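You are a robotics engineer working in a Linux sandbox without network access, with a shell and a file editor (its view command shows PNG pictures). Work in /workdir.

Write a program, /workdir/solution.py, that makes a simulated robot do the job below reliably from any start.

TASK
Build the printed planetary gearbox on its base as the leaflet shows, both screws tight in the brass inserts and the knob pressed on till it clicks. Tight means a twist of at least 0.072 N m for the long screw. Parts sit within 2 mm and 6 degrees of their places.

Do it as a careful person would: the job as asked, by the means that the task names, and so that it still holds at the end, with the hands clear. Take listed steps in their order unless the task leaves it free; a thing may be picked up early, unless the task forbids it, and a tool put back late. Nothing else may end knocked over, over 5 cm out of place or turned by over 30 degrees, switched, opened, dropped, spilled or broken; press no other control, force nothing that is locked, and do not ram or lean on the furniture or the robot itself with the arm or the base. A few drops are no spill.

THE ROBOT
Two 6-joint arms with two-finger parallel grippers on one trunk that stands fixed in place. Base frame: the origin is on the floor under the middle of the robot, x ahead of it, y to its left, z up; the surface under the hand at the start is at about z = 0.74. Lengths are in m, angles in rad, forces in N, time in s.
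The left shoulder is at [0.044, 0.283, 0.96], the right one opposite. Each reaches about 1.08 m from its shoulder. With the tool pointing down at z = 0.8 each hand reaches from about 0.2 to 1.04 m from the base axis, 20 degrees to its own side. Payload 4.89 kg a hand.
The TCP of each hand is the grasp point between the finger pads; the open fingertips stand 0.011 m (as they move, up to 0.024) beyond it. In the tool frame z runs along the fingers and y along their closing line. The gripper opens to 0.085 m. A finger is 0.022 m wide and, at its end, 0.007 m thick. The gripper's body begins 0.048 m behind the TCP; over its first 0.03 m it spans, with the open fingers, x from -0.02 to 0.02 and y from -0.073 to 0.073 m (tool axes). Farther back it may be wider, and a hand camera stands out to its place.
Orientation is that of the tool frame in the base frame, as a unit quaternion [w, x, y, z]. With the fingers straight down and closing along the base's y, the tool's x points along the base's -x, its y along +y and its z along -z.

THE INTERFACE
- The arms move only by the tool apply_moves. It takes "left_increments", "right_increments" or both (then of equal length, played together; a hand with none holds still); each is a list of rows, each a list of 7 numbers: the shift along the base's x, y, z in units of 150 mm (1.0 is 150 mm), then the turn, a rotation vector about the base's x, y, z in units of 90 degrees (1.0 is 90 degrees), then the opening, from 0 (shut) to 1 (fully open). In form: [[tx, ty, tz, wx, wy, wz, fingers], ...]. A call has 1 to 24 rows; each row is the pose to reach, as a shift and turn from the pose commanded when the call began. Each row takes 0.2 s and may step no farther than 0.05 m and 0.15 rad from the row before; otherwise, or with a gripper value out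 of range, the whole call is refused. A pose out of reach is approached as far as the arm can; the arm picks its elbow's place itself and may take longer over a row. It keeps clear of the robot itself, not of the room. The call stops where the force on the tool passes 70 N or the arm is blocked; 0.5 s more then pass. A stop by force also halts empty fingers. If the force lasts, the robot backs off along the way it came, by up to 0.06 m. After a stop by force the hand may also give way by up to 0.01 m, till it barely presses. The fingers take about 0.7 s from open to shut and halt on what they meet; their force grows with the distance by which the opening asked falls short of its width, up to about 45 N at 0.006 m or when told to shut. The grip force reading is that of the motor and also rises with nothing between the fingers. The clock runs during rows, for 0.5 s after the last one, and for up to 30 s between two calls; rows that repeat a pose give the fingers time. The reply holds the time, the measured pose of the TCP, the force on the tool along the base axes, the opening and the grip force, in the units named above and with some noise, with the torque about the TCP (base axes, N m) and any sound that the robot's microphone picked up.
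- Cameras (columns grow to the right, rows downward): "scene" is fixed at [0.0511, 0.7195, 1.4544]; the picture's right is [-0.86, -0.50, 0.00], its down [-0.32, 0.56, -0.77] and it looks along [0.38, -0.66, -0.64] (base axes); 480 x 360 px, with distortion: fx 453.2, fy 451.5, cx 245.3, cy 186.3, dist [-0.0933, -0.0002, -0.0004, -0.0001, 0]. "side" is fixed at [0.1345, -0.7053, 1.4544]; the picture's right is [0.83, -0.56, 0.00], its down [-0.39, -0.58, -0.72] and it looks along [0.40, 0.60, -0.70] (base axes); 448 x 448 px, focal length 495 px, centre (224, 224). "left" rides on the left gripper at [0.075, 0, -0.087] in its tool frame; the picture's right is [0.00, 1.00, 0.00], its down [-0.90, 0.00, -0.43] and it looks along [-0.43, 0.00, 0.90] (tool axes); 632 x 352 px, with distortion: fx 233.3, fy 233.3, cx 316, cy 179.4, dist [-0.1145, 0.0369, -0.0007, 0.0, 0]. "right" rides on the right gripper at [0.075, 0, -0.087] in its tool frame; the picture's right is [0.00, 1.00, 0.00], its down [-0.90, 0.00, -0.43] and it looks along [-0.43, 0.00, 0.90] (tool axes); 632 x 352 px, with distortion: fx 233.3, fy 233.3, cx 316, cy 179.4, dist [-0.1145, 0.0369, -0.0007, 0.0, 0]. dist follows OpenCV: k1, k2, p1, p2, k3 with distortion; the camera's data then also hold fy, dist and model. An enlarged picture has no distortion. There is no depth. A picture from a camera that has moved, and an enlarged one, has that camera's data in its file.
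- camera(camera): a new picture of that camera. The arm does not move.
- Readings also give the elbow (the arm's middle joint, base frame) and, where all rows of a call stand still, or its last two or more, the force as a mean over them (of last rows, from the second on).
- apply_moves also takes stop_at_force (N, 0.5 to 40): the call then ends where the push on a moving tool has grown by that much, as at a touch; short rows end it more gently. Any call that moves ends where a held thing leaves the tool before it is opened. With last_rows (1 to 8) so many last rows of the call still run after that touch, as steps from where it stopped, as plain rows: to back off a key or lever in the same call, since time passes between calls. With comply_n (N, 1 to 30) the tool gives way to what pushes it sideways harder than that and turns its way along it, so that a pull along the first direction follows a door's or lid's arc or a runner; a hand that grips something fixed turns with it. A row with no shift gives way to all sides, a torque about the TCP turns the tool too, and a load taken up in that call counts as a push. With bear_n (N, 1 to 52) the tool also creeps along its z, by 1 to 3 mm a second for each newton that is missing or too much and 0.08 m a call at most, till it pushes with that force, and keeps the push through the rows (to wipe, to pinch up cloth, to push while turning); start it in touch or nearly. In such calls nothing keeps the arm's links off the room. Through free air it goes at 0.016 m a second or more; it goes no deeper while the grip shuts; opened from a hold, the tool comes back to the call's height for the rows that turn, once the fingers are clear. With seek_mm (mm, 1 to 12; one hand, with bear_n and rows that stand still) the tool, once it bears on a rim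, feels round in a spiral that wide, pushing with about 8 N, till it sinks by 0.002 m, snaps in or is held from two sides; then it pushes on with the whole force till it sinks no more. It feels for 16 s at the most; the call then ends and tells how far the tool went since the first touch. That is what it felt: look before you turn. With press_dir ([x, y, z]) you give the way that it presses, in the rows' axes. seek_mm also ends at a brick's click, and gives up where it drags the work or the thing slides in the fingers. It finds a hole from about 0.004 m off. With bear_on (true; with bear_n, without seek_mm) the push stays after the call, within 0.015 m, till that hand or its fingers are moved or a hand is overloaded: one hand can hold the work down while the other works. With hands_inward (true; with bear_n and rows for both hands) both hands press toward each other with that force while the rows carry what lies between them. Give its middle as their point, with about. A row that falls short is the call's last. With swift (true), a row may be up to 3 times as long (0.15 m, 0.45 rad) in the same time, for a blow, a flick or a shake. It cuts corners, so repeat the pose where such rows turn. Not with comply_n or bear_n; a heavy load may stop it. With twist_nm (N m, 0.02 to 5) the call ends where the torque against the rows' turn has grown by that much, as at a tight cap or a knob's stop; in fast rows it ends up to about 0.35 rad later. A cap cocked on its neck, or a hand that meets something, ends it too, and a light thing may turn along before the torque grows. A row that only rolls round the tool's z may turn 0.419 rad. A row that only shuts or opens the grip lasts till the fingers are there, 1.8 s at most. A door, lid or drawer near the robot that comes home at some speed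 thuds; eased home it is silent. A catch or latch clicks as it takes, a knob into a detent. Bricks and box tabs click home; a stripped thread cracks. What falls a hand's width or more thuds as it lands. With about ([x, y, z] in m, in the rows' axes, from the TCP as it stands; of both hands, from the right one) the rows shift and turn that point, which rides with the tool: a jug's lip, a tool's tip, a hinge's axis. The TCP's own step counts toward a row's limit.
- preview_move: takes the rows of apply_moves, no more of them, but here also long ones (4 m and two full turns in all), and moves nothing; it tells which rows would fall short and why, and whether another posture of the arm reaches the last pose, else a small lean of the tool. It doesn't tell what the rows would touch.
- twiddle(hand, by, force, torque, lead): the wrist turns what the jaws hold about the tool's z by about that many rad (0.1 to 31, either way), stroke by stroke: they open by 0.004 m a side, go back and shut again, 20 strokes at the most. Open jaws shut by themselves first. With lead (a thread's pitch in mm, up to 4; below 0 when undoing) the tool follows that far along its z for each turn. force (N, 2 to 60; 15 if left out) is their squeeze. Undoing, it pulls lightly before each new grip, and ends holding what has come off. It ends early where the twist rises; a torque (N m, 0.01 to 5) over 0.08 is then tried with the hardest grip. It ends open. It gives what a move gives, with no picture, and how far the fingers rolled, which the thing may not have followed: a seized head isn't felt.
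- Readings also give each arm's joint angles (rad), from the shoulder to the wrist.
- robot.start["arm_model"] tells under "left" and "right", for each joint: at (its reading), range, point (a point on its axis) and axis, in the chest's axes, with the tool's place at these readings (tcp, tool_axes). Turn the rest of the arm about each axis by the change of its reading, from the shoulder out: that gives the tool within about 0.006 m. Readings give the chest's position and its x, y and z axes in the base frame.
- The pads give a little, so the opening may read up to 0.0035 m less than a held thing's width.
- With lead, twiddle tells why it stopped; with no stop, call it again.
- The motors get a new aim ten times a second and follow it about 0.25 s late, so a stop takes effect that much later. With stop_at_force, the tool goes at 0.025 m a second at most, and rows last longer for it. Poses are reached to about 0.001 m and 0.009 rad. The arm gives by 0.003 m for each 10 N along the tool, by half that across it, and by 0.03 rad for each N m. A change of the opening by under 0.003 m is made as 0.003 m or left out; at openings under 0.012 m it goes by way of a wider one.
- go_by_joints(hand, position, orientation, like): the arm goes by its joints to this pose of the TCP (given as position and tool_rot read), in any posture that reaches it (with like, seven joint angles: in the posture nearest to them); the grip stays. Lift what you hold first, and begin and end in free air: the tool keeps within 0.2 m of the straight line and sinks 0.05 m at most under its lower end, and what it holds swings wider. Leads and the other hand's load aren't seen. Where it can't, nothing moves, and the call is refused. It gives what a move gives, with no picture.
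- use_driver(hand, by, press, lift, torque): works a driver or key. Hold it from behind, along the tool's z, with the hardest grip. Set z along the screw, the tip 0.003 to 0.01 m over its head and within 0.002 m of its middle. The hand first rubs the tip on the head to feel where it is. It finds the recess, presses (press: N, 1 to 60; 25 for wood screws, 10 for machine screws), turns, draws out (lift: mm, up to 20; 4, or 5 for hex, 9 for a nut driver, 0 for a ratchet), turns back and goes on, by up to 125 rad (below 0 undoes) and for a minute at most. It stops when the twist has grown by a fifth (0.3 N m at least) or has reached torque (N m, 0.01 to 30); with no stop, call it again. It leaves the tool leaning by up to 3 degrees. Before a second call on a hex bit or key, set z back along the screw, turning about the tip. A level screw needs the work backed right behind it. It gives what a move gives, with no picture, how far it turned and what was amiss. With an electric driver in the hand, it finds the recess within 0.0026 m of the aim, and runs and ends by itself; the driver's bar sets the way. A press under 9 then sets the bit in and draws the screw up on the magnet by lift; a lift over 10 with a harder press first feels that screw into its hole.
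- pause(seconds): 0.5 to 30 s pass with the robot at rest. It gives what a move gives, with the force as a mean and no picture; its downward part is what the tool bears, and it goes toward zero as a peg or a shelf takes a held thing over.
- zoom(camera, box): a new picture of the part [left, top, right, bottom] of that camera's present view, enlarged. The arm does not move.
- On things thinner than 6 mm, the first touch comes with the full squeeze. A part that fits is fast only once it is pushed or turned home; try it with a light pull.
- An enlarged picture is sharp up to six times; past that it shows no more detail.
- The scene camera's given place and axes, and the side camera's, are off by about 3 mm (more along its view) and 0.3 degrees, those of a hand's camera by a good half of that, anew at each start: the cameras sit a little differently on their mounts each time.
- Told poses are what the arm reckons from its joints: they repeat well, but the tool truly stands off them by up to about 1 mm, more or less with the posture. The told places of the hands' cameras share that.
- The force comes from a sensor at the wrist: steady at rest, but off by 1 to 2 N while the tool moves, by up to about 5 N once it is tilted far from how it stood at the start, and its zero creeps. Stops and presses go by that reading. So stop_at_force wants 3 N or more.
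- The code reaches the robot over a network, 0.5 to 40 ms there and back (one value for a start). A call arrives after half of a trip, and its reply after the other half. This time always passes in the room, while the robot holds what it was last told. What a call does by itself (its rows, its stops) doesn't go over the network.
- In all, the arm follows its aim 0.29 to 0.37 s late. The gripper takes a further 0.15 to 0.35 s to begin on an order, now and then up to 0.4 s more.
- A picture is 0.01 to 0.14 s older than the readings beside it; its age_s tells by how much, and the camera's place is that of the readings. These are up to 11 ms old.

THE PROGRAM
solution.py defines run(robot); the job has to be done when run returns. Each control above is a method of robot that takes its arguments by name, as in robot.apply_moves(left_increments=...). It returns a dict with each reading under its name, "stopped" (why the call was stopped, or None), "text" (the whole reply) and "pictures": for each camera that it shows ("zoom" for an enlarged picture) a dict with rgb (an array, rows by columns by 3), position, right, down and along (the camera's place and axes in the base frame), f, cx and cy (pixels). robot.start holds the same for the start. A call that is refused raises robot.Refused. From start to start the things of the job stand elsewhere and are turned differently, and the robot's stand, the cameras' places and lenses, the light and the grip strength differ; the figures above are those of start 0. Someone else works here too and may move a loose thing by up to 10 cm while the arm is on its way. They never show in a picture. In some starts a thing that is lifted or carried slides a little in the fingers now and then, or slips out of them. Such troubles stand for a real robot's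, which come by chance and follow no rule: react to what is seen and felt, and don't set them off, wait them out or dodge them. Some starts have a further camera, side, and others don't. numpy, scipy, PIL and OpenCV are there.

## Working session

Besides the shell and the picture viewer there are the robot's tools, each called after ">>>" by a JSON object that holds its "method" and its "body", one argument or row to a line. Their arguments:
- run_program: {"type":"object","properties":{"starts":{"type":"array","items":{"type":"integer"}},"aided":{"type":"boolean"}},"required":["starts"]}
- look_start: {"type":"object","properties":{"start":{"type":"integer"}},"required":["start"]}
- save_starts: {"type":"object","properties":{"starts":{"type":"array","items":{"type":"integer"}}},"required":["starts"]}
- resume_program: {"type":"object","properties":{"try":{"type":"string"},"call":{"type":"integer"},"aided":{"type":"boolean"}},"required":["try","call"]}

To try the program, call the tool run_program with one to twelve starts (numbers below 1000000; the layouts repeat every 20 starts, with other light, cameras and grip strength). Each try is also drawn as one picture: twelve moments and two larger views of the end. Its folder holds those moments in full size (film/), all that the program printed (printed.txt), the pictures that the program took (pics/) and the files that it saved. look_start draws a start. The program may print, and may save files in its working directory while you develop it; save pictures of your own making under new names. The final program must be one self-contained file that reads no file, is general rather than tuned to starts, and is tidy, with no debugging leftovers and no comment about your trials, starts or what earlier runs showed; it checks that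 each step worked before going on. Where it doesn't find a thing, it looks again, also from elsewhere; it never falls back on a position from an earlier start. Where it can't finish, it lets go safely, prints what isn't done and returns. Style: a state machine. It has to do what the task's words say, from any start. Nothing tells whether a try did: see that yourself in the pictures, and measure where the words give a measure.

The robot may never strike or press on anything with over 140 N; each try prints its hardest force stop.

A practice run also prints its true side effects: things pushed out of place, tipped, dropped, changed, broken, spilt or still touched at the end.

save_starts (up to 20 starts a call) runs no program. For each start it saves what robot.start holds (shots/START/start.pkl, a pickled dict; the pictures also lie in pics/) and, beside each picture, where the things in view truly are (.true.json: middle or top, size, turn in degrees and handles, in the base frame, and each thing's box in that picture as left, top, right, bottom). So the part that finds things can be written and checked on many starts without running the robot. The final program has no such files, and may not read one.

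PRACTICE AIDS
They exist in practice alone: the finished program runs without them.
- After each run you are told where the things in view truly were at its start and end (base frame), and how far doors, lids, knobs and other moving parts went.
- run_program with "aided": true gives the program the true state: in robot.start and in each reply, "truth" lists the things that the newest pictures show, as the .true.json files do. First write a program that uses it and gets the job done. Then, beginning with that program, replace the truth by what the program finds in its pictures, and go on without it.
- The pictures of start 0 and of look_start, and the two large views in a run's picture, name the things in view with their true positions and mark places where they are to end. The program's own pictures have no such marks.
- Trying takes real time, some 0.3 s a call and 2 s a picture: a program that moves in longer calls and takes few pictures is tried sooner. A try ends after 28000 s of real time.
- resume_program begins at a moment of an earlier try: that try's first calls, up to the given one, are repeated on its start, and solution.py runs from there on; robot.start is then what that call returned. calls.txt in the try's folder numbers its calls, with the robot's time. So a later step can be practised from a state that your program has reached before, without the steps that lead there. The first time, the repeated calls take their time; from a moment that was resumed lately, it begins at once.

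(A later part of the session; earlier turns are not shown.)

```bash
cd /workdir && cat src/d_view.py src/e_survey.py
```

```text
# ---------------------------------------------------------------- measuring in pictures

WOBBLE = 0.15 * MM
CHANCE = 0.25   # the share of edges that agree with a picture by chance


def sample(image, pixels):
    """The image at these places, NaN outside it."""
    flat = pixels.reshape(-1, 2).astype(np.float32)
    padded = np.vstack([flat, np.zeros((-len(flat) % 512, 2), np.float32)]).reshape(-1, 512, 2)
    values = cv2.remap(image, padded, None, cv2.INTER_LINEAR, borderValue=(np.nan,) * 4)
    return values.reshape(-1, *image.shape[2:])[:len(flat)].reshape(pixels.shape[:-1] + image.shape[2:])


def contrast(inside, outside, look, level):
    difference = (inside - outside) / (level[..., None] + 15)
    plain = np.sqrt((difference ** 2).mean(-1))
    return np.nan_to_num(np.where(look.any(-1), (difference * look).sum(-1), plain))


def camera_pose(picture):
    axes = np.column_stack([picture["right"], picture["down"], picture["along"]])
    return pose(picture["position"], Rotation.from_matrix(axes).as_matrix())


class View:
    """An enlarged picture with the place of its camera and the blinds: shapes that block the sight."""

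    def __init__(self, picture, mount, blinds=()):
        self.told = camera_pose(picture)
        self.told_focal = picture["f"]
        self.centre = np.array([picture["cx"], picture["cy"]]) - 0.5
        self.rgb = np.asarray(picture["rgb"])
        self.blinds = list(blinds)
        self.softened = {}
        self.correct(mount)

    def correct(self, mount):
        """Applies the camera's true seat on the hand: shift, turn and change of focal length."""
        self.camera = self.told @ pose(mount[:3], turn(mount[3:6]))
        self.eye = self.camera[:3, 3]
        self.focal = self.told_focal * (1 + mount[6])

    def image(self, blur=0.8):
        blur = max(round(blur * 2) / 2, 0.8)
        if blur not in self.softened:
            self.softened = {blur: cv2.GaussianBlur(self.rgb.astype(np.float32), (0, 0), blur)}
        return self.softened[blur]

    def edginess(self):
        tones = np.log(self.image() + 12)
        slopes = [cv2.Sobel(tones, -1, *order, scale=0.25) for order in ((1, 0), (0, 1))]
        return np.hypot(*slopes).max(-1)

    def project(self, points):
        local = (points - self.eye) @ self.camera[:3, :3]
        return local[..., :2] / np.maximum(local[..., 2:], 0.01) * self.focal + self.centre

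    def scale(self, point):
        """Pixels to the metre at a point."""
        return self.focal / max((point - self.eye) @ self.camera[:3, 2], 0.01)

    def shows(self, points, margin=3):
        pixels = self.project(points)
        inside = ((pixels > margin) & (pixels < np.array(self.rgb.shape[1::-1]) - margin)).all(-1)
        for shape, place in self.blinds:
            back = inverse(place)
            inside &= ~shape.hides(carry(back, points), carry(back, self.eye))
        return inside

    def edges(self, shape, place):
        """The shape's edges in sight: own points, outward directions in the picture, looks."""
        rows = shape.edges(carry(inverse(place), self.eye))
        rows = rows[self.shows(carry(place, rows[:, :3]))]
        pixels, along, out = (self.project(carry(place, rows[:, :3] + 1e-4 * step))
                              for step in (0, rows[:, 3:6], rows[:, 6:9]))
        normals = unit(along - pixels)[:, ::-1] * (1, -1)
        normals *= np.sign(((out - pixels) * normals).sum(1) + 1e-12)[:, None]
        return rows[:, :3], normals, rows[:, 9:]

    def match(self, shape, place, reach, wobble=0):
        """Looks for each edge within reach (pixels): own points, normals, pixels, weights."""
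        points, normals, looks = self.edges(shape, place)
        if len(points) == 0:
            return points, normals, normals, np.zeros(0)
        pixels = self.project(carry(place, points)) + wobble
        steps = np.arange(-np.ceil(reach) - 1.5, np.ceil(reach) + 1.6, 0.5)
        profile = sample(self.image(), pixels[:, None] + normals[:, None] * steps[:, None])
        level = np.nan_to_num(profile).mean((1, 2))[:, None]
        strength = contrast(profile[:, :-4], profile[:, 4:], looks[:, None], level)
        before, peak, after, steps = strength[:, :-2], strength[:, 1:-1], strength[:, 2:], steps[3:-3]
        merit = np.sqrt(np.maximum(peak, 0)) * ((peak >= before) & (peak > after))
        merit *= np.exp(-(steps / reach) ** 2 / 2)
        best = np.arange(len(points)), merit.argmax(1)
        before, peak, after = before[best], peak[best], after[best]
        offset = steps[best[1]] + (before - after) / np.minimum(4 * (before - 2 * peak + after), -1e-6)
        weights = np.clip((peak - 0.025) / 0.05, 0, 1) * (merit[best] > 0)
        return points, normals, pixels + normals * np.clip(offset, -reach, reach)[:, None], weights


def scan(shape, views, places, offsets, step):
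    """How well the edges show for each of the places, shifted by each of the offsets."""
    scores = np.full((len(views), len(places), len(offsets)), np.nan)
    for i, view in enumerate(views):
        gap = max(0.7 * step * view.scale(places[0][:3, 3]), 1.0)
        image = view.image(0.6 * gap)
        for j, place in enumerate(places):
            points, normals, looks = view.edges(shape, place)
            if len(points) < 12:
                continue
            pixels = view.project(carry(place, points) + offsets[:, None])
            inside, outside = sample(image, pixels - gap * normals), sample(image, pixels + gap * normals)
            strength = contrast(inside, outside, looks, (inside + outside).mean(-1) / 2)
            scores[i, j] = np.tanh(strength / 0.2).mean(1)
    return np.nansum(scores, 0) / np.maximum(np.isfinite(scores).sum(0), 1)


def lattice(*lines):
    return np.stack(np.meshgrid(*lines), -1).reshape(-1, len(lines))


def grid(reach, step):
    line = np.arange(-round(reach / step), round(reach / step) + 1) * step
    offsets = lattice(line, line, [0])
    return offsets[np.linalg.norm(offsets, axis=1) <= reach + step / 2]


def best_of(shape, views, places, offsets, step, count=1):
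    """The best shift for each of the best places."""
    scores = scan(shape, views, places, offsets, step)
    return [pose(offsets[scores[j].argmax()]) @ places[j] for j in np.argsort(-scores.max(1))[:count]]


class Fit(NamedTuple):
    """A pose, with the share and the number of edges by which the pictures bear it out."""
    place: np.ndarray
    share: float = 0.0
    count: int = 0

    @property
    def evidence(self):
        return (self.share - CHANCE) * self.count

    def beats(self, other, margin=0.06):
        return self.evidence > other.evidence + margin * other.count


def best_fit(fits):
    return max(fits, key=lambda found: found.evidence)


def fit(shape, views, place, doubt, reach=1.5 * MM, pivot=(0, 0, 0), axes=np.eye(3)):
    """Moves the shape onto its edges.

    doubt says how far (three shifts of the pivot, three turns, in the axes) it may lie from the given pose.
    Each picture may be shifted a little too, as the camera's place is not told exactly.
    """
    prior, scales = place, np.array([view.scale(place[:3, 3]) for view in views])
    stiffness = np.diag(1 / np.r_[np.maximum(doubt, 1e-6), np.repeat(WOBBLE * scales, 2)] ** 2)
    stiffness[:6, :6] = np.kron(np.eye(2), axes) @ stiffness[:6, :6] @ np.kron(np.eye(2), axes.T)
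    wobbles = np.zeros((len(views), 2))
    for fraction in (1, 0.6, 0.35, 0.2, 0.1, 0):
        reaches = np.maximum(fraction * reach * scales, 1.8)
        matches = [view.match(shape, place, r, wobble) for view, r, wobble in zip(views, reaches, wobbles)]
        for _ in range(3):
            centre, agree = carry(place, pivot), []
            away = np.r_[centre - carry(prior, pivot), turn_vector(place @ inverse(prior)), wobbles.ravel()]
            normal, pull = stiffness.copy(), stiffness @ away
            for i, (view, (points, normals, pixels, weights)) in enumerate(zip(views, matches)):
                world = carry(place, points)
                seen = view.project(world)
                errors = ((seen + wobbles[i] - pixels) * normals).sum(1)
                slopes = ((view.project(world + np.eye(3)[:, None] * 1e-5) - seen) * normals).sum(2).T / 1e-5
                slopes = np.hstack([slopes, np.cross(world - centre, slopes), np.kron(np.eye(len(views))[i], normals)])
                agree.append(weights * (np.abs(errors) < np.clip(0.15 * MM * scales[i], 0.6, 1.5)))
                weights = weights / (1 + (errors / (0.3 * reaches[i])) ** 2) ** 2
                normal += slopes.T @ (slopes * weights[:, None])
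                pull += slopes.T @ (errors * weights)
            change = -np.linalg.solve(normal, pull)
            place = pose(centre + change[:3], turn(change[3:6])) @ pose(-centre) @ place
            wobbles += change[6:].reshape(-1, 2)
    agree = np.concatenate(agree)
    count = max(len(agree), 20)
    return Fit(place, agree.sum() / count, count)


def doubts(level=0.0, height=0.0, tilt=0.0, yaw=0.0):
    return np.array([level * MM, level * MM, height * MM, tilt, tilt, yaw])


def locate(kind, views, place, doubt, reach=6 * MM, shape=None):
    """Fits a thing at a pose, or at the place within reach of it that clearly suits the pictures better."""
    shape = shape or kind.shape
    span = min(kind.period / 2, 2 * doubt[5])
    places = [place @ spin(angle) for angle in np.linspace(-span, span, 1 + 2 * int(span / 0.07))]
    step = max(reach / 8, 0.6 * MM)
    there, *others = (fit(shape, views, start, doubt, 1.5 * step, kind.middle)
                      for start in [place, *best_of(shape, views, places, grid(reach, step), step, 2)])
    return best_fit(others) if best_fit(others).beats(there, 0.03) else there


def fit_held(kind, views, tool, grasp):
    """Fits a thing in the fingers. Returns the fit and whether it has clearly slid or turned from the grasp.

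    One camera cannot tell how far away a thin thing is, so such a thing is taken to slide only downward.
    """
    axes, held, is_thin = tool[:3, :3], tool @ grasp, kind.width < 10 * MM
    grip, yaw = tool @ pose(carry(grasp, kind.middle)), 0.015 if kind is DRIVER else 0.05 * (kind.period > 0)

    def refit(start, across, along, turning):
        doubt = np.array([across * MM, 0.5 * MM, along * MM, max(turning / 2, 0.012), turning, yaw])
        return fit(kind.shape, views, start, doubt, MM + kind.height / 70, kind.middle, axes)

    def loosely(starts):
        return best_fit(refit(start, 0.4 if is_thin else 1.5, 2, 0.04) for start in starts)

    firm = refit(held, 0.4, 0.4, 0.015 if kind.stands else 0.004)
    slides = np.outer(np.arange(-12, 17) * MM, unit(UP @ axes * (-1, 0, -1)) @ axes.T)
    moved = loosely([held, *(pose(slides[i]) @ held for i in (10, 14)), *best_of(kind.shape, views, [held], slides, MM)])
    if max(firm.share, moved.share) < 1.2 * kind.sure:
        angles = np.arange(-25, 26) * min(MM / kind.size, 0.025)
        rolls = np.linspace(-0.03, 0.03, 5) if kind is DRIVER else [0]
        places = [grip @ pose(rotation=turn(vector)) @ inverse(grip) @ held for vector in lattice(rolls, angles, [0])]
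        if not is_thin:
            slides = np.array([(x, 0, z) for x in range(-7, 8) for z in range(-8, 15)]) * MM @ axes.T
        turned = loosely(best_of(kind.shape, views, places, slides, MM, 4))
        moved = turned if turned.beats(moved, 0.1) else moved
    return (moved, True) if moved.beats(firm, 0.1) else (firm, False)


def rest_poses(kind, tilt, ground, point, pivot):
    """The poses in which a thing may lie, tilted so (degrees) on a ground (mm), with its pivot over a point."""
    step = np.clip(6 * MM / kind.size, 0.06, 0.35)
    headings = np.arange(0, 2 * np.pi, step) if tilt % 180 else [0]
    spins = np.arange(0, kind.period - 1e-6, 0.5 if tilt % 180 else min(step, 0.15)) if kind.period else [0]
    if tilt == 90 and kind.period == np.pi / 2:
        spins = [0]
    places = [shift(*point[:2]) @ spin(heading) @ lean(np.radians(tilt)) @ spin(angle) @ pose(-pivot)
              for heading in headings for angle in spins]
    return [shift(z=TABLE + ground * MM - carry(place, kind.hull)[:, 2].min()) @ place for place in places]


def rummage(kind, views, point, grounds):
    """Finds a thing that lies near a point in whatever way, on one of the grounds (mm over the table)."""
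    centre, fits, doubt = UP * kind.height / 2, [], doubts(5, 3, 0.2, 0.2)
    reach = np.clip(0.35 * kind.size, 12 * MM, 22 * MM)
    for tilt, ground in {*kind.rests, *itertools.product((0, *kind.falls), grounds)}:
        places = rest_poses(kind, tilt, ground, point, centre)
        for start in best_of(kind.shape, views, places, grid(reach, reach / 7), reach / 7, 2):
            start = best_of(kind.shape, views, [start], grid(4 * MM, MM), MM)[0]
            fits.append(fit(kind.shape, views, start, doubt, 3 * MM, centre))
    return fit(kind.shape, views, best_fit(fits).place, doubt, 1.5 * MM, centre)


def stripiness(kind, views, rods):
    """How clearly lying rods (rows of centre, heading, tilt) show as grey stripes that end where they do."""
    half = kind.height / 2 / MM
    probes = [(along, 0, 0, 3.5, 1) for along in np.linspace(1.5 - half, half - 1.5, 20)]
    probes += [(side * (half + beyond), 0, 0, 3.5, -1) for side in (-1, 1) for beyond in (1.5, 4, 7)]
    probes += [(half - 2, side * 3.6, 3.5, 0, 1.5) for side in (-1, 1) if kind is SCREW]
    probes, (heading, tilt) = np.array(probes), rods[:, 3:].T
    axes = np.array([[np.cos(heading) * np.sin(tilt), np.sin(heading) * np.sin(tilt), np.cos(tilt)],
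                     [-np.sin(heading), np.cos(heading), 0 * tilt]]).transpose(2, 0, 1)
    points = np.array([rods[:, None, :3] + (probes[:, :2] + side * probes[:, 2:4]) * MM @ axes for side in (0, -1, 1)])
    scores = []
    for view in views:
        middle, one, other = sample(view.image(0.7 * MM * view.scale(rods[0, :3])), view.project(points))
        level = middle.mean(-1) + 15
        ridge = np.sqrt(np.maximum(((middle - one) * (middle - other)).mean(-1), 0)) / level
        tinge = np.maximum(middle @ (-0.5, 1, -0.5) / 0.11, middle @ (1, 0, -1) / 0.55) / level
        marks = np.nan_to_num(np.tanh(ridge / 0.15) * np.clip(2 - 2 * tinge, 0, 1))
        scores.append(marks @ probes[:, 4] / np.maximum(probes[:, 4], 0).sum())
    return np.mean(scores, 0)


def trace(kind, views, relief, point, heading):
    """Fits a rod that lies about so. Its shiny sides mirror the ground, so it has no sharp edges to go by."""
    steps = lattice(*[np.linspace(-1, 1, 7)] * 3) * (7 * MM, 3 * MM, 0.07)
    for size in (1, 0.5, 0.2):
        rods = relief.lay(kind, point + size * steps * (1, 1, 0) @ turn(UP * heading).T, heading + size * steps[:, 2])
        scores = stripiness(kind, views, rods)
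        *point, heading, tilt = rods[scores.argmax()]
    return Fit(pose(point) @ spin(heading) @ lean(tilt) @ shift(z=-kind.height / 2), scores.max() - CHANCE, 100)


def find_rod(kind, views, relief, point):
    """Finds a rod that lies near a point."""
    offsets, starts = lattice(np.arange(-49, 50, 7), np.arange(-50, 50, 1.8), [0]) * MM, []
    for heading in np.arange(0, np.pi, 0.05):
        centres = point + offsets @ turn(UP * heading).T
        scores = stripiness(kind, views[:1], np.hstack([centres, np.tile((heading, np.pi / 2), (len(centres), 1))]))
        starts.append((scores.max(), centres[scores.argmax()], heading))
    starts = sorted(starts, key=lambda start: -start[0])[:10]
    return best_fit(trace(kind, views, relief, centre, heading + turned)
                    for _, centre, heading in starts for turned in (0, np.pi)[:2 - kind.either_way])


def to_tooth(kind, views, place):
    """A gear's pose, turned so that its x axis runs through a tooth."""
    angle = np.radians(np.arange(0, 360, 0.5))
    ridges = []
    for view, (radius, drop) in itertools.product(views, ((6.5, 0), (7, 0.05), (7.5, 0.2), (8, 0.5))):
        circle = np.column_stack([radius * np.cos(angle), radius * np.sin(angle), 0 * angle + kind.teeth - drop])
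        points = carry(place, circle * MM)
        light = np.log(sample(view.image(), view.project(points))[:, :2].mean(1) + 8)
        light[~view.shows(points)] = np.nan
        ridge = np.tanh((light - np.maximum(np.roll(light, 9), np.roll(light, -9))) / 0.2)
        ridges.append(np.maximum(np.nan_to_num(ridge), 0).reshape(12, 60))
    ridge = np.vstack(ridges).mean(0)
    phase = np.angle((np.maximum(ridge - ridge.mean(), 0) * np.exp(12j * angle[:60])).sum()) / 12
    return place @ spin(phase)


def calibrate(views, shape, place):
    """Finds the camera's true seat on the hand from views of the gearbox. Returns it with the gearbox's pose."""
    spread = np.r_[np.repeat([1.5, 2, 3, 10, 50], [3, 3, 1, 2, 1]) * MM, np.full(3 * len(views), WOBBLE)]

    def unpack(values):
        for view in views:
            view.correct(values[:7])
        return shift(*values[7:9]) @ place @ spin(values[9])

    def errors(values):
        base, rows = unpack(values), [0.5 * values / spread]
        for view, wobble, (points, normals, pixels, weights) in zip(views, values[10:].reshape(-1, 3), matches):
            rows.append(((view.project(carry(base, points) + wobble) - pixels) * normals).sum(1) * weights)
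        return np.concatenate(rows)

    values = np.zeros(len(spread))
    for _ in range(2):
        base = unpack(values)
        matches = [view.match(shape, locate(BASE, [view], base, doubts(5, 5, 0.01, 0.03), shape=shape).place, 1.8)
                   for view in views]
        values = least_squares(errors, values, loss="soft_l1", f_scale=0.5, x_scale=1e-3).x
    return values[:7], unpack(values)


# ---------------------------------------------------------------- finding things on the table

# Ranges of brightness, red against green and blue against green, as logarithms against the table's.
COLOURS = {
    "table": ((-1.2, 0.7), (-0.10, 0.09), (-0.12, 0.09)),
    "yellow": ((-0.8, 1), (0.1, 0.5), (-2, -0.42)),
    "wood": ((-0.3, 1.2), (0.15, 0.6), (-0.6, -0.05)),
    "orange": ((-1, 1), (0.5, 1.2), (-1.2, -0.2)),
    "red": ((-1.5, 1), (0.5, 2), (-0.18, 0.35)),
    "teal": ((-1.2, 1), (-1.2, -0.17), (0, 0.35)),
    "blue": ((-1.2, 1), (-1.2, -0.05), (0.45, 2)),
    "grey": ((-0.7, 0.6), (0.03, 0.33), (0.06, 0.35)),
    "pale": ((-0.4, 1.5), (0.06, 0.3), (0, 0.3)),
    "dim": ((-4, -0.15), (-0.1, 0.45), (-0.15, 0.5)),
    "black": ((-4, -0.6), (-0.15, 0.45), (-0.05, 0.5)),
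}
AREA = np.array([[0.10, -0.70], [0.90, 0.65]])


def area_points(cell, height):
    x, y = np.meshgrid(*(np.arange(low, high, cell) for low, high in AREA.T), indexing="ij")
    return np.dstack([x, y, np.full_like(x, height)])


def ring_kernel(inner, outer, cell):
    line = np.arange(-int(outer / cell), int(outer / cell) + 1) * cell
    radius = np.hypot(*np.meshgrid(line, line))
    kernel = ((radius >= inner) & (radius <= outer)).astype(np.float32)
    return kernel / kernel.sum()


class Survey:
    """A set of pictures of the table from above."""

    CELL = 1.5 * MM

    def __init__(self, views):
        self.views = views
        bare = area_points(0.01, TABLE)[15:45, 40:100]
        pixels = np.vstack([sample(view.image(), view.project(bare)).reshape(-1, 3) for view in views])
        table = np.nanmedian(pixels, axis=0)
        self.colours = []
        for view in views:
            red, green, blue = np.log((view.image() + 4) / (table + 4)).transpose(2, 0, 1)
            tones = np.dstack([(red + green + blue) / 3, red - green, blue - green])
            masks = {name: cv2.inRange(tones, *np.array(ranges, float).T) > 0
                     for name, ranges in COLOURS.items()}
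            self.colours.append(dict(masks, light=tones[..., 0].copy(), all=np.ones(red.shape, bool)))

    def colour(self, index, name, pixels):
        return sample(self.colours[index][name].astype(np.float32), pixels)

    def nearest(self, point, count=3):
        views = [view for view in self.views if view.shows(point[None], 12)[0]]
        return sorted(views, key=lambda view: np.linalg.norm(view.eye - point))[:count]

    def peaks(self, maps, points, count, least, spacing):
        """The strongest places of maps over the table, one map for each picture. Two must show a place."""
        strength = np.sort(maps, axis=0)[-2:].mean(0)
        peaks, least = [], max(least, 0.3 * strength.max())
        while len(peaks) < count and strength.max() > least:
            row, column = np.unravel_index(strength.argmax(), strength.shape)
            peaks.append((points[row, column], strength.max()))
            cv2.circle(strength, (int(column), int(row)), int(spacing / self.CELL), 0, -1)
        return peaks

    def spots(self, kind, count):
        """The places that look most like the kind's mark."""
        height, rings = kind.mark[:2]
        points = area_points(self.CELL, TABLE + height * MM)
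        marks = []
        for index, view in enumerate(self.views):
            pixels, mark = view.project(points), 0
            for name, inner, outer, weight in rings:
                seen = self.colour(index, name, pixels)
                kernel = ring_kernel(inner * MM, outer * MM, self.CELL)
                mark = mark + weight * cv2.filter2D(np.nan_to_num(seen), -1, kernel)
            marks.append(np.where(np.isnan(seen), 0, mark))
        return self.peaks(marks, points, count, 0.12, max(12 * MM, kind.width / 2))

    def changes(self, earlier, kind, ignored, count):
        """The places that show edges which the earlier survey lacks, but for those on a map of ignored places."""
        points, maps = area_points(self.CELL, TABLE + 6 * MM), []
        ignored = cv2.dilate(ignored.astype(np.uint8), np.ones((13, 13)))[map_cells(points)]
        for views in zip(self.views, earlier.views):
            new, old = (sample(view.edginess(), view.project(points)) for view in views)
            gain = np.nan_to_num(new - 1.3 * cv2.dilate(np.nan_to_num(old, nan=9), np.ones((3, 3))))
            gain = np.clip(gain, 0, 0.25) * (1 - ignored)
            maps.append(cv2.GaussianBlur(gain, (0, 0), max(kind.size / 4, 6 * MM) / self.CELL))
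        return self.peaks(maps, points, count, 0.002, max(15 * MM, kind.size / 2))

    def measure(self, kind, poses, reach=4.5 * MM):
        """Fits a thing near the one of these poses that suits the pictures best, resting as its kind does."""
        views = self.nearest(carry(poses[0], UP * kind.height))
        if not views:
            return Fit(poses[0])
        doubt = doubts(5, 1, 0.2 if tilt_of(poses[0]) > 0.1 else 0, 0.2 if kind.period else 0)
        starts = best_of(kind.shape, views, poses, grid(reach, 1.5 * MM), 1.5 * MM, 2)
        found = best_fit(fit(kind.shape, views, start, doubt, 2.5 * MM, kind.middle) for start in starts)
        lowest = carry(found.place, kind.hull)[:, 2].min()
        drop = min((TABLE + ground * MM - lowest for _, ground in kind.rests), key=abs)
        return found._replace(place=shift(z=drop) @ found.place)

    def find(self, kind, count=1):
        """The likeliest poses of things of a kind as they are laid out, the best first."""
        pivot = np.r_[kind.mark[2], 0] * MM if len(kind.mark) > 2 else kind.middle
        candidates = []
        for spot, mark in self.spots(kind, count + (11 if kind is BASE else 4)):
            fits = []
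            for tilt, ground in kind.rests:
                if not (tilt and fits[0].share > 0.45):
                    fits.append(self.measure(kind, rest_poses(kind, tilt, ground, spot, pivot)))
            found = max(fits, key=lambda found: found.share)
            candidates.append((found.place, found.share + 0.4 * min(mark, 1)))
        kept = []
        for place, merit in sorted(candidates, key=lambda candidate: -candidate[1]):
            if merit > 0.25 and all(apart(place, other) > 12 * MM for other in kept):
                kept.append(place)
        return kept[:count]
```

```bash
cd /workdir && cat src/f_hand.py src/g_room.py src/h_steps.py
```

```text
# ---------------------------------------------------------------- the hands

DOWN = pose(rotation=np.diag([-1.0, 1.0, -1.0]))
CAMERA_SEAT = pose((0.075, 0, -0.087)) @ lean(-0.445) @ spin(np.pi / 2)
FULL_WIDTH = 0.085
UPPER_ARM, FOREARM = 0.425, 0.392
GIVE = 0.3 * MM   # for each newton along the tool


class Trouble(Exception):
    """Something did not go as planned."""


def tip_length(width):
    """How far the fingertips stand beyond the TCP at this opening."""
    return np.sqrt(0.0575 ** 2 - (width / 2 - 0.0055) ** 2) - 0.033


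def pointing_down(position, yaw=0.0):
    return pose(position) @ spin(yaw) @ DOWN


def finger_shape(width):
    """The fingers as they block the camera's sight, in the tool's frame."""
    half, tip = width / 2 / MM, tip_length(width) / MM
    shape = Shape()
    for side in (-1, 1):
        shape.box(11.5, 4.2, tip - 38, tip + 0.5, (0, side * (half + 3.5)))
        shape.box(9, 4, tip - 38, tip - 5, (0, side * (half + 10)))
        shape.box(18, 16, tip - 70, tip - 37, (0, side * (half + 14)))
    return shape


def hand_points(width):
    """Points on the hand's surface in the tool's frame, each with the relative margin it needs."""
    half, tip = width / 2, tip_length(width)
    rows = [(x, half + y, tip, 1) for x in np.linspace(-0.011, 0.011, 6) for y in (0, 0.0035, 0.007)]
    rows += [(x, half + 0.013, tip - 0.006, 1) for x in np.linspace(-0.008, 0.008, 5)]
    rows += [(x, half + y, tip - 0.02, 1) for x in (-0.011, 0, 0.011) for y in (0, 0.007, 0.014)]
    rows += [(x, half + y, tip - 0.04, 1.5) for x in (-0.016, 0, 0.016) for y in (0, 0.012, 0.025)]
    rows += [(x, y, -0.048, 2) for x in (-0.02, 0, 0.02) for y in (0.01, 0.035)]
    rows += [(x, 0.07, -0.07 + 0.45 * width, 2) for x in (-0.013, 0.013)]
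    rows += [(x, y, -0.074, 2) for x in (-0.062, -0.04, 0.065, 0.085) for y in (0.005, 0.023)]
    rows += [(0.102, y, -0.088, 2) for y in (0.005, 0.023)]
    rows += [(0.04 * np.cos(a), 0.04 * np.sin(a), z, 2) for a in (0.3, 1.1, 2.0, 2.8) for z in (-0.095, -0.19)]
    rows = np.array(rows)
    return np.vstack([rows, rows * (1, -1, 1, 1)])


class Hand:
    """One arm with its gripper and its camera."""

    def __init__(self, robot, name):
        self.robot, self.name = robot, name
        self.side = 1 if name == "left" else -1
        self.load = None         # the thing that is held
        self.grasp = None        # its pose in the tool's frame, as last measured
        self.first_grasp = None  # the same when it was gripped or had last moved in the fingers
        self.heard = ""
        self.bias = np.zeros(3)  # from the position that is read to the one that goes with the pictures
        self.read(robot.start)
        self.aim, self.opening = self.tool, FULL_WIDTH
        self.shoulder = np.add(robot.start["chest position"], robot.start["arm_model"][name]["point"][0])
        self.lens = robot.start["pictures"][name]
        self.mount = np.zeros(7)

    @property
    def held(self):
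        return self.tool @ self.grasp

    def read(self, reply):
        w, x, y, z = reply[self.name + "_tool_rot"]
        self.tool = pose(reply[self.name + "_position"] + self.bias, Rotation.from_quat([x, y, z, w]).as_matrix())
        self.width = reply[self.name + "_width"]
        self.force = np.array(reply.get(self.name + "_mean force", reply[self.name + "_force"]))
        self.heard += str(reply.get("heard") or "")
        if self.load and self.width < self.opening + 1.5 * MM:
            self.load.place, self.load.lost = shift(z=TABLE - self.held[2, 3]) @ self.held, True
            self.load, self.aim = None, self.tool
            raise Trouble("it slipped out of the fingers")

    def rest(self):
        """Waits a moment and goes on from where the tool then stands."""
        self.read(self.robot.pause(seconds=0.5))
        self.aim = self.tool

    def take(self, thing):
        """Notes that the fingers have closed on a thing, which centres it between them."""
        self.load, grasp = thing, inverse(self.tool) @ thing.place
        self.grasp = self.first_grasp = shift(y=-carry(grasp, thing.kind.middle)[1]) @ grasp

    def heading(self, tool):
        """The tool's yaw, counted so that it runs through the wrist's range without a jump."""
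        middle = -0.5 * self.side
        return middle + wrap(yaw_of(tool @ DOWN) - middle)

    def strain(self, tool):
        """The cost of rolling the wrist away from its easiest heading."""
        return 0.5 * abs(self.heading(tool) + 0.3 * self.side)

    def joints(self, tool):
        """For a tool pose: the direction across the arm's plane, the first wrist joint, and its place in the plane."""
        centre = carry(tool, -0.242 * UP)
        x, y, _ = centre - self.shoulder
        pan = np.arctan2(y, x) + self.side * np.arcsin(min(0.134 / np.hypot(x, y), 1))
        across = np.array([-np.sin(pan), np.cos(pan), 0])
        wrist = centre - 0.1 * unit(np.cross(tool[:3, 2], across))
        return across, wrist, (wrist - self.shoulder) @ np.cross(across, UP), wrist[2] - self.shoulder[2]

    def reaches(self, tool):
        """Whether the arm gets to a pose, clear of the trunk and of the other arm in its parking place."""
        across, _, out, up = self.joints(tool)
        roll = np.arccos(np.clip(-tool[:3, 0] @ unit(np.cross(tool[:3, 2], across)), -1, 1))
        x, y, _ = carry(tool, [(0, 0, 0), (0, 0, -0.242)]).T
        return (0.155 < np.hypot(out, up) < 0.805 and out > 0.06 and abs(tool[:3, 2] @ across) < 0.85 and roll < 2.7
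                and x.min() > 0.19 and (-self.side * y < 0.21 + np.maximum(x - 0.3, 0)).all())

    def arm_points(self, tool):
        """Points under the wrist's housings and the forearm for a tool pose, with their relative margins."""
        across, wrist, out, up = self.joints(tool)
        ahead, distance = np.cross(across, UP), np.hypot(out, up)
        cosine = (UPPER_ARM ** 2 + distance ** 2 - FOREARM ** 2) / (2 * UPPER_ARM * distance)
        slope = np.arctan2(up, out) + np.arccos(np.clip(cosine, -1, 1))
        elbow = self.shoulder + UPPER_ARM * (np.cos(slope) * ahead + np.sin(slope) * UP)
        end, centre = wrist + self.side * 0.13 * across, carry(tool, -0.242 * UP)
        points = [end + 0.085 * unit(grid(1, 0.5) - 0.6 * UP)]
        for start, stop, aside, radius in ((end, (end + elbow) / 2, across, 0.07), (wrist, centre, across, 0.05),
                                           (wrist, end + self.side * 0.04 * across, ahead, 0.055)):
            axis = np.linspace(start, stop, 2 + int(np.linalg.norm(stop - start) / 0.035))
            points += [axis + radius * (np.sin(angle) * aside - np.cos(angle) * UP) for angle in np.linspace(-1, 1, 5)]
        return np.pad(np.vstack(points), ((0, 0), (0, 1)), constant_values=2)

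    def body_points(self, tool, width):
        """Points on the hand and under the arm for a tool pose, with their relative margins."""
        rows = hand_points(width)
        return np.vstack([np.column_stack([carry(tool, rows[:, :3]), rows[:, 3]]), self.arm_points(tool)])

    def line(self, start, goal, step=0.04):
        """Poses from one tool pose to another, at most a step apart."""
        yaws = np.array([self.heading(start), self.heading(goal)])
        leans = np.array([swing(-start[:3, 2]), swing(-goal[:3, 2])])
        places = np.array([start[:3, 3], goal[:3, 3]])
        angle = abs(yaws[1] - yaws[0]) + np.linalg.norm(leans[1] - leans[0])
        count = max(1, int(np.ceil(max(np.linalg.norm(places[1] - places[0]) / step, angle / 0.135))))
        return [pose(mix @ places, turn(mix @ leans)) @ spin(mix @ yaws) @ DOWN
                for mix in np.linspace((1, 0), (0, 1), count + 1)[1:]]

    def play(self, poses, **options):
        """Moves the tool through the poses. Returns whether it got through without being stopped."""
        while poses:
            batch = poses[:24]
            rows = [[*((p[:3, 3] - self.aim[:3, 3]) / 0.15), *(turn_vector(p @ inverse(self.aim)) / (np.pi / 2)),
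                     self.opening / FULL_WIDTH] for p in batch]
            reply = self.robot.apply_moves(**{self.name + "_increments": np.array(rows).tolist()}, **options)
            self.read(reply)
            if not reply["stopped"]:
                self.aim, poses = batch[-1], poses[24:]
                continue
            nearest = int(np.argmin([np.linalg.norm(p - self.tool) for p in batch]))
            if "held thing" in reply["stopped"]:
                # Fingers that only stood on something have left it; a true loss shows in their width.
                poses = poses[nearest:]
                self.rest()
            else:
                self.aim = shift(z=(self.tool - batch[nearest])[2, 3]) @ batch[nearest]
                return False
        return True

    def go(self, *goals, step=0.04, **options):
        """Moves along straight lines through the goals and comes to rest. Returns whether it got there."""
        poses = [self.aim]
        for goal in goals:
            poses += self.line(poses[-1], goal, step)
        arrived = self.play(poses[1:] + poses[-1:] * 2, **options)
        error = self.tool - self.aim
        force = np.linalg.norm(self.force)
        if np.linalg.norm(error[:3, 3]) > 1.5 * (MM + GIVE * force) or np.linalg.norm(error[:3, :3]) > 0.025 + force / 100:
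            self.aim = self.tool
        return arrived and np.linalg.norm(error[:3, 3]) < 12 * MM

    def rise(self, height, step=0.02):
        return self.go(shift(z=height) @ self.aim, step=step)

    def bear(self, force, rows=8, **options):
        """Lets the tool creep down until it pushes with the force."""
        self.play([self.aim] * rows, bear_n=force, press_dir=[0, 0, -1], **options)
        self.aim = shift(z=-GIVE * max(self.force[2], 0)) @ self.tool

    def set_fingers(self, width):
        self.opening = min(width, FULL_WIDTH)
        self.play([self.aim] * 3)

    def settle(self, goal, point, tolerance, tries=6):
        """Nudges the tool until a point of its frame stands, seen from above, where the goal has it."""
        wanted = carry(goal, point)
        for attempt in range(tries):
            error = wanted - carry(self.tool, point)
            if np.hypot(*error[:2]) < tolerance * (1 + attempt / 6) or error[2] < -1.8 * MM:
                return
            aim = pose(0.7 * error) @ self.aim
            self.play([shift(z=2 * MM) @ aim, aim, aim, aim])

    def look(self, points, margin, blinds=()):
        """An enlarged picture of one or more points, with a margin around them."""
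        lens, size = self.lens, np.array(self.lens["rgb"].shape[1::-1])
        local = carry(inverse(self.tool @ CAMERA_SEAT), np.atleast_2d(points))
        low, high = ((local[:, :2] - margin) / local[:, 2:]).min(0), ((local[:, :2] + margin) / local[:, 2:]).max(0)
        half = size / np.clip((size / (high - low)).min() / lens["f"], 1.3, 6) / 2
        ray = (low + high) / 2
        focal = lens["f"] * (1 + np.dot(lens.get("dist", (0, 0))[:2], (ray @ ray, (ray @ ray) ** 2)))
        middle = np.clip(ray * focal + (lens["cx"], lens["cy"]), half, size - half)
        box = [*(middle - half).tolist(), *(middle + half).tolist()]
        picture = self.robot.zoom(camera=self.name, box=box)["pictures"]["zoom"]
        drift = (camera_pose(picture) @ inverse(CAMERA_SEAT) - self.tool)[:3, 3]
        self.bias, self.tool, self.aim = self.bias + drift, pose(drift) @ self.tool, pose(drift) @ self.aim
        return View(picture, self.mount, [(finger_shape(self.width), self.tool), *blinds])

    def look_past(self, points, margin):
        """An enlarged picture of something beyond the thing that is held."""
        return self.look(points, margin, [(self.load.kind.shape, self.held)] if self.load else [])

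    def measure_grasp(self):
        """Measures how the held thing sits in the fingers; it may have slid or turned in them."""
        kind, hull = self.load.kind, self.load.kind.hull
        ends = [hull[hull[:, 2] > 0.2], hull[hull[:, 2] < 0.125]] if kind is DRIVER else [hull]
        views = [self.look(carry(self.held, points), 9 * MM) for points in ends]
        found, has_moved = fit_held(kind, views, self.tool, self.first_grasp)
        if found.share < 0.75 * kind.sure:
            raise Trouble("it is not clear how it sits in the fingers")
        self.grasp = inverse(self.tool) @ found.place
        if has_moved:
            self.first_grasp = self.grasp


# ---------------------------------------------------------------- keeping clear

class Thing:
    def __init__(self, kind, place, lost=False):
        self.kind, self.place = kind, place
        self.lost = lost   # whether it has to be looked for

    @property
    def middle(self):
        return carry(self.place, self.kind.middle)

    @property
    def centre(self):
        return carry(self.place, UP * self.kind.height / 2)

    @property
    def top(self):
        return carry(self.place, UP * self.kind.height)

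    @property
    def hull(self):
        return carry(self.place, self.kind.hull)

    @property
    def blind(self):
        return self.kind.shape, self.place


MAP_CELL = 1 * MM
MAP_POINTS = area_points(MAP_CELL, TABLE)


def map_cells(points):
    cells = np.round((points[..., :2] - AREA[0]) / MAP_CELL).astype(int)
    return tuple(np.moveaxis(np.clip(cells, 0, np.array(MAP_POINTS.shape[:2]) - 1), -1, 0))


def height_map(things):
    """How high the things stand over each cell of the table; 0 where there is none."""
    heights = np.zeros(MAP_POINTS.shape[:2], np.float32)
    for thing in things:
        for hull in thing.kind.shape.hulls():
            points = carry(thing.place, hull)
            cells = np.round((points[:, :2] - AREA[0]) / MAP_CELL).astype(np.int32)
            low = np.maximum(cells.min(0), 0)
            patch = heights[low[0]:max(cells[:, 0].max() + 1, 0), low[1]:max(cells[:, 1].max() + 1, 0)]
            if patch.size:
                solid = np.zeros(patch.shape, np.float32)
                cv2.fillConvexPoly(solid, cv2.convexHull((cells - low)[:, ::-1].copy()), points[:, 2].max())
                np.maximum(patch, solid, out=patch)
    return heights


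class Room:
    """Where a survey shows the bare table, and cautious heights for whatever it shows beside the known things."""

    def __init__(self, survey, things):
        bare = np.zeros(MAP_POINTS.shape[:2], np.uint8)
        for index, view in enumerate(survey.views):
            pixels = np.array([view.project(row) for row in MAP_POINTS], np.float32)
            bare |= survey.colour(index, "table", pixels) > 0.5
        bare = cv2.morphologyEx(bare, cv2.MORPH_OPEN, np.ones((5, 5)))
        _, labels, stats, _ = cv2.connectedComponentsWithStats(bare)
        self.bare = (labels == 1 + stats[1:, cv2.CC_STAT_AREA].argmax()).astype(np.uint8)
        top = np.vstack(cv2.findContours(self.bare, cv2.RETR_EXTERNAL, cv2.CHAIN_APPROX_SIMPLE)[0])[:, 0]
        table = np.zeros_like(bare)
        cv2.fillConvexPoly(table, cv2.convexHull(np.vstack([top, top + (0, len(bare))]).astype(np.int32)), 1)
        known = cv2.dilate(height_map(things), np.ones((13, 13))) > 0
        inside = cv2.distanceTransform(table & (1 - bare) & ~known, cv2.DIST_L2, 3) * MAP_CELL
        self.guessed = np.where(inside > 2 * MM, TABLE + np.minimum(3 * inside, 0.26), 0).astype(np.float32)


class Relief:
    """The heights over the table at one moment."""

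    RADII = np.repeat([0, 1, 2, 3, 4.5, 6, 8, 10], 10) * MM
    STENCIL = RADII[:, None] * np.array([(np.cos(a), np.sin(a)) for a in np.arange(80) * 0.64])

    def __init__(self, room, things):
        self.bare, self.known = room.bare, height_map(things)
        self.heights = np.maximum(self.known, room.guessed)

    def gap(self, rows, heights):
        """How far (to 12 mm) the points could shift sideways without touching; below 0 if they touch."""
        margin = rows[:, 3:]
        ground = np.maximum(heights[map_cells(rows[:, None, :2] + self.STENCIL * margin[..., None])], TABLE)
        hits = ground > rows[:, 2:3] - (margin - 1) * 6 * MM
        if hits[:, 0].any():
            return -hits[:, 0].sum() * MM
        return self.RADII[hits.any(0)].min() if hits.any() else 12 * MM

    def allows(self, hand, tool):
        """Whether the arm gets to a pose without touching the table or a known thing. It would not feel that."""
        return hand.reaches(tool) and self.gap(hand.arm_points(tool), self.known) > 5 * MM

    def cramp(self, hand, tool, width):
        """The cost of the little room that a hand has at a pose."""
        gap = self.gap(hand.body_points(tool, width), self.heights)
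        return 12 * MM / gap if gap > 0 else 25 - gap / MM

    def is_clear(self, hand, tool):
        """Whether the hand, with what it holds, is well clear of everything at a pose."""
        rows = hand.body_points(tool, max(hand.width, hand.opening))
        if hand.load:
            held = carry(tool @ hand.grasp, hand.load.kind.hull)
            rows = np.vstack([rows, np.pad(held, ((0, 0), (0, 1)), constant_values=3)])
        return self.gap(rows, self.heights) >= 8 * MM

    def clear_above(self, hand, tool):
        """The pose, raised until the hand is well clear there."""
        while tool[2, 3] < 1.15 and not self.is_clear(hand, tool):
            tool = shift(z=0.01) @ tool
        return tool

    def free_spots(self, near, count):
        """Points on the bare table, far from everything on it and close to the given one."""
        room = cv2.distanceTransform(self.bare & (self.heights < TABLE), cv2.DIST_L2, 3) * MAP_CELL
        merit = np.minimum(room, 0.07) - 0.1 * np.linalg.norm(MAP_POINTS[..., :2] - near, axis=-1)
        for _ in range(count):
            row, column = np.unravel_index(merit.argmax(), merit.shape)
            cv2.circle(merit, (int(column), int(row)), int(0.07 / MAP_CELL), -1, -1)
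            yield MAP_POINTS[row, column]

    def lay(self, kind, centres, headings):
        """How rods come to rest on the known things: rows of centre, heading and tilt."""
        along, pitches = np.linspace(-0.5, 0.5, 53) * kind.height, np.linspace(-0.6, 0.6, 121)[:, None]
        ways = np.column_stack([np.cos(headings), np.sin(headings), 0 * headings])
        ground = np.maximum(self.known[map_cells(centres[:, None] + along[:, None] * ways[:, None])], TABLE)
        axis = ground + np.where(along > kind.height / 2 - 4 * MM, kind.width / 2, 2.5 * MM)
        is_under = np.abs(along) < kind.height / 2 * np.cos(pitches) + 0.5 * MM
        heights = ((axis[:, None] - along * np.tan(pitches)) * is_under).max(2)
        return np.column_stack([centres[:, :2], heights.min(1), headings, np.pi / 2 - pitches[heights.argmin(1), 0]])

    def grounds(self, point, reach):
        """The heights (mm over the table) on which a thing near a point is likeliest to lie."""
        around = np.maximum(self.known[map_cells(point + grid(reach, 4 * MM))], TABLE)
        levels, counts = np.unique(np.round((around - TABLE) / MM), return_counts=True)
        return [level for level in levels[np.argsort(-counts)[:2]] if level < 110] or [0]


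# ---------------------------------------------------------------- the leaflet

class Step:
    """One part to build in. Heights are in mm.

    seat: how high its lower end stands over the table when it is home
    entry: how far above its seat it may first touch
    slack: how far above its seat it is in far enough to be let go
    spot: where it stands on the base, or the number of a carrier's pin
    twist: how far (rad) it may be turned to and fro to make it go in
    press: the force (N) that pushes it home
    """

    def __init__(self, name, kind, seat, entry, slack, spot=(0, 0), twist=0.0, press=0.0):
        self.name, self.kind, self.spot, self.twist, self.press = name, kind, spot, twist, press
        self.seat, self.entry, self.slack = seat * MM, entry * MM, slack * MM


def planets(stage, seat):
    return [Step(f"planet {pin + 1} of stage {stage}", PLANET, seat, 11, 6, pin) for pin in range(3)]


STEPS = [
    Step("the bearing in the base", BEARING, 26, 4, 2.3, press=15),
    Step("the output carrier", OUTPUT_CARRIER, 17, 16, 5),
    *planets(1, 41),
    *(Step(f"dowel {n + 1}", DOWEL, 10, 20, 11, spot) for n, spot in enumerate(DOWEL_HOLES)),
    Step("the lower ring", RING, 30, 58, 5),
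    Step("the middle carrier", MIDDLE_CARRIER, 41, 12, 6, twist=0.25),
    *planets(2, 62),
    Step("the upper ring", RING, 54, 34, 5),
    Step("the sun gear", SUN, 62, 12, 6, twist=0.25),
    Step("the cover", COVER, 78, 26, 2),
    Step("the bearing in the cover", BEARING, 82, 22, 2.3, press=15),
    *(Step(f"screw {n + 1}", SCREW, 29, 57, 20, spot) for n, spot in enumerate(INSERTS)),
    Step("the screws tightened and the driver back in its block", DRIVER, 0, 64, 10),
    Step("the knob", KNOB, 93, 11, 6, press=38),
]
```

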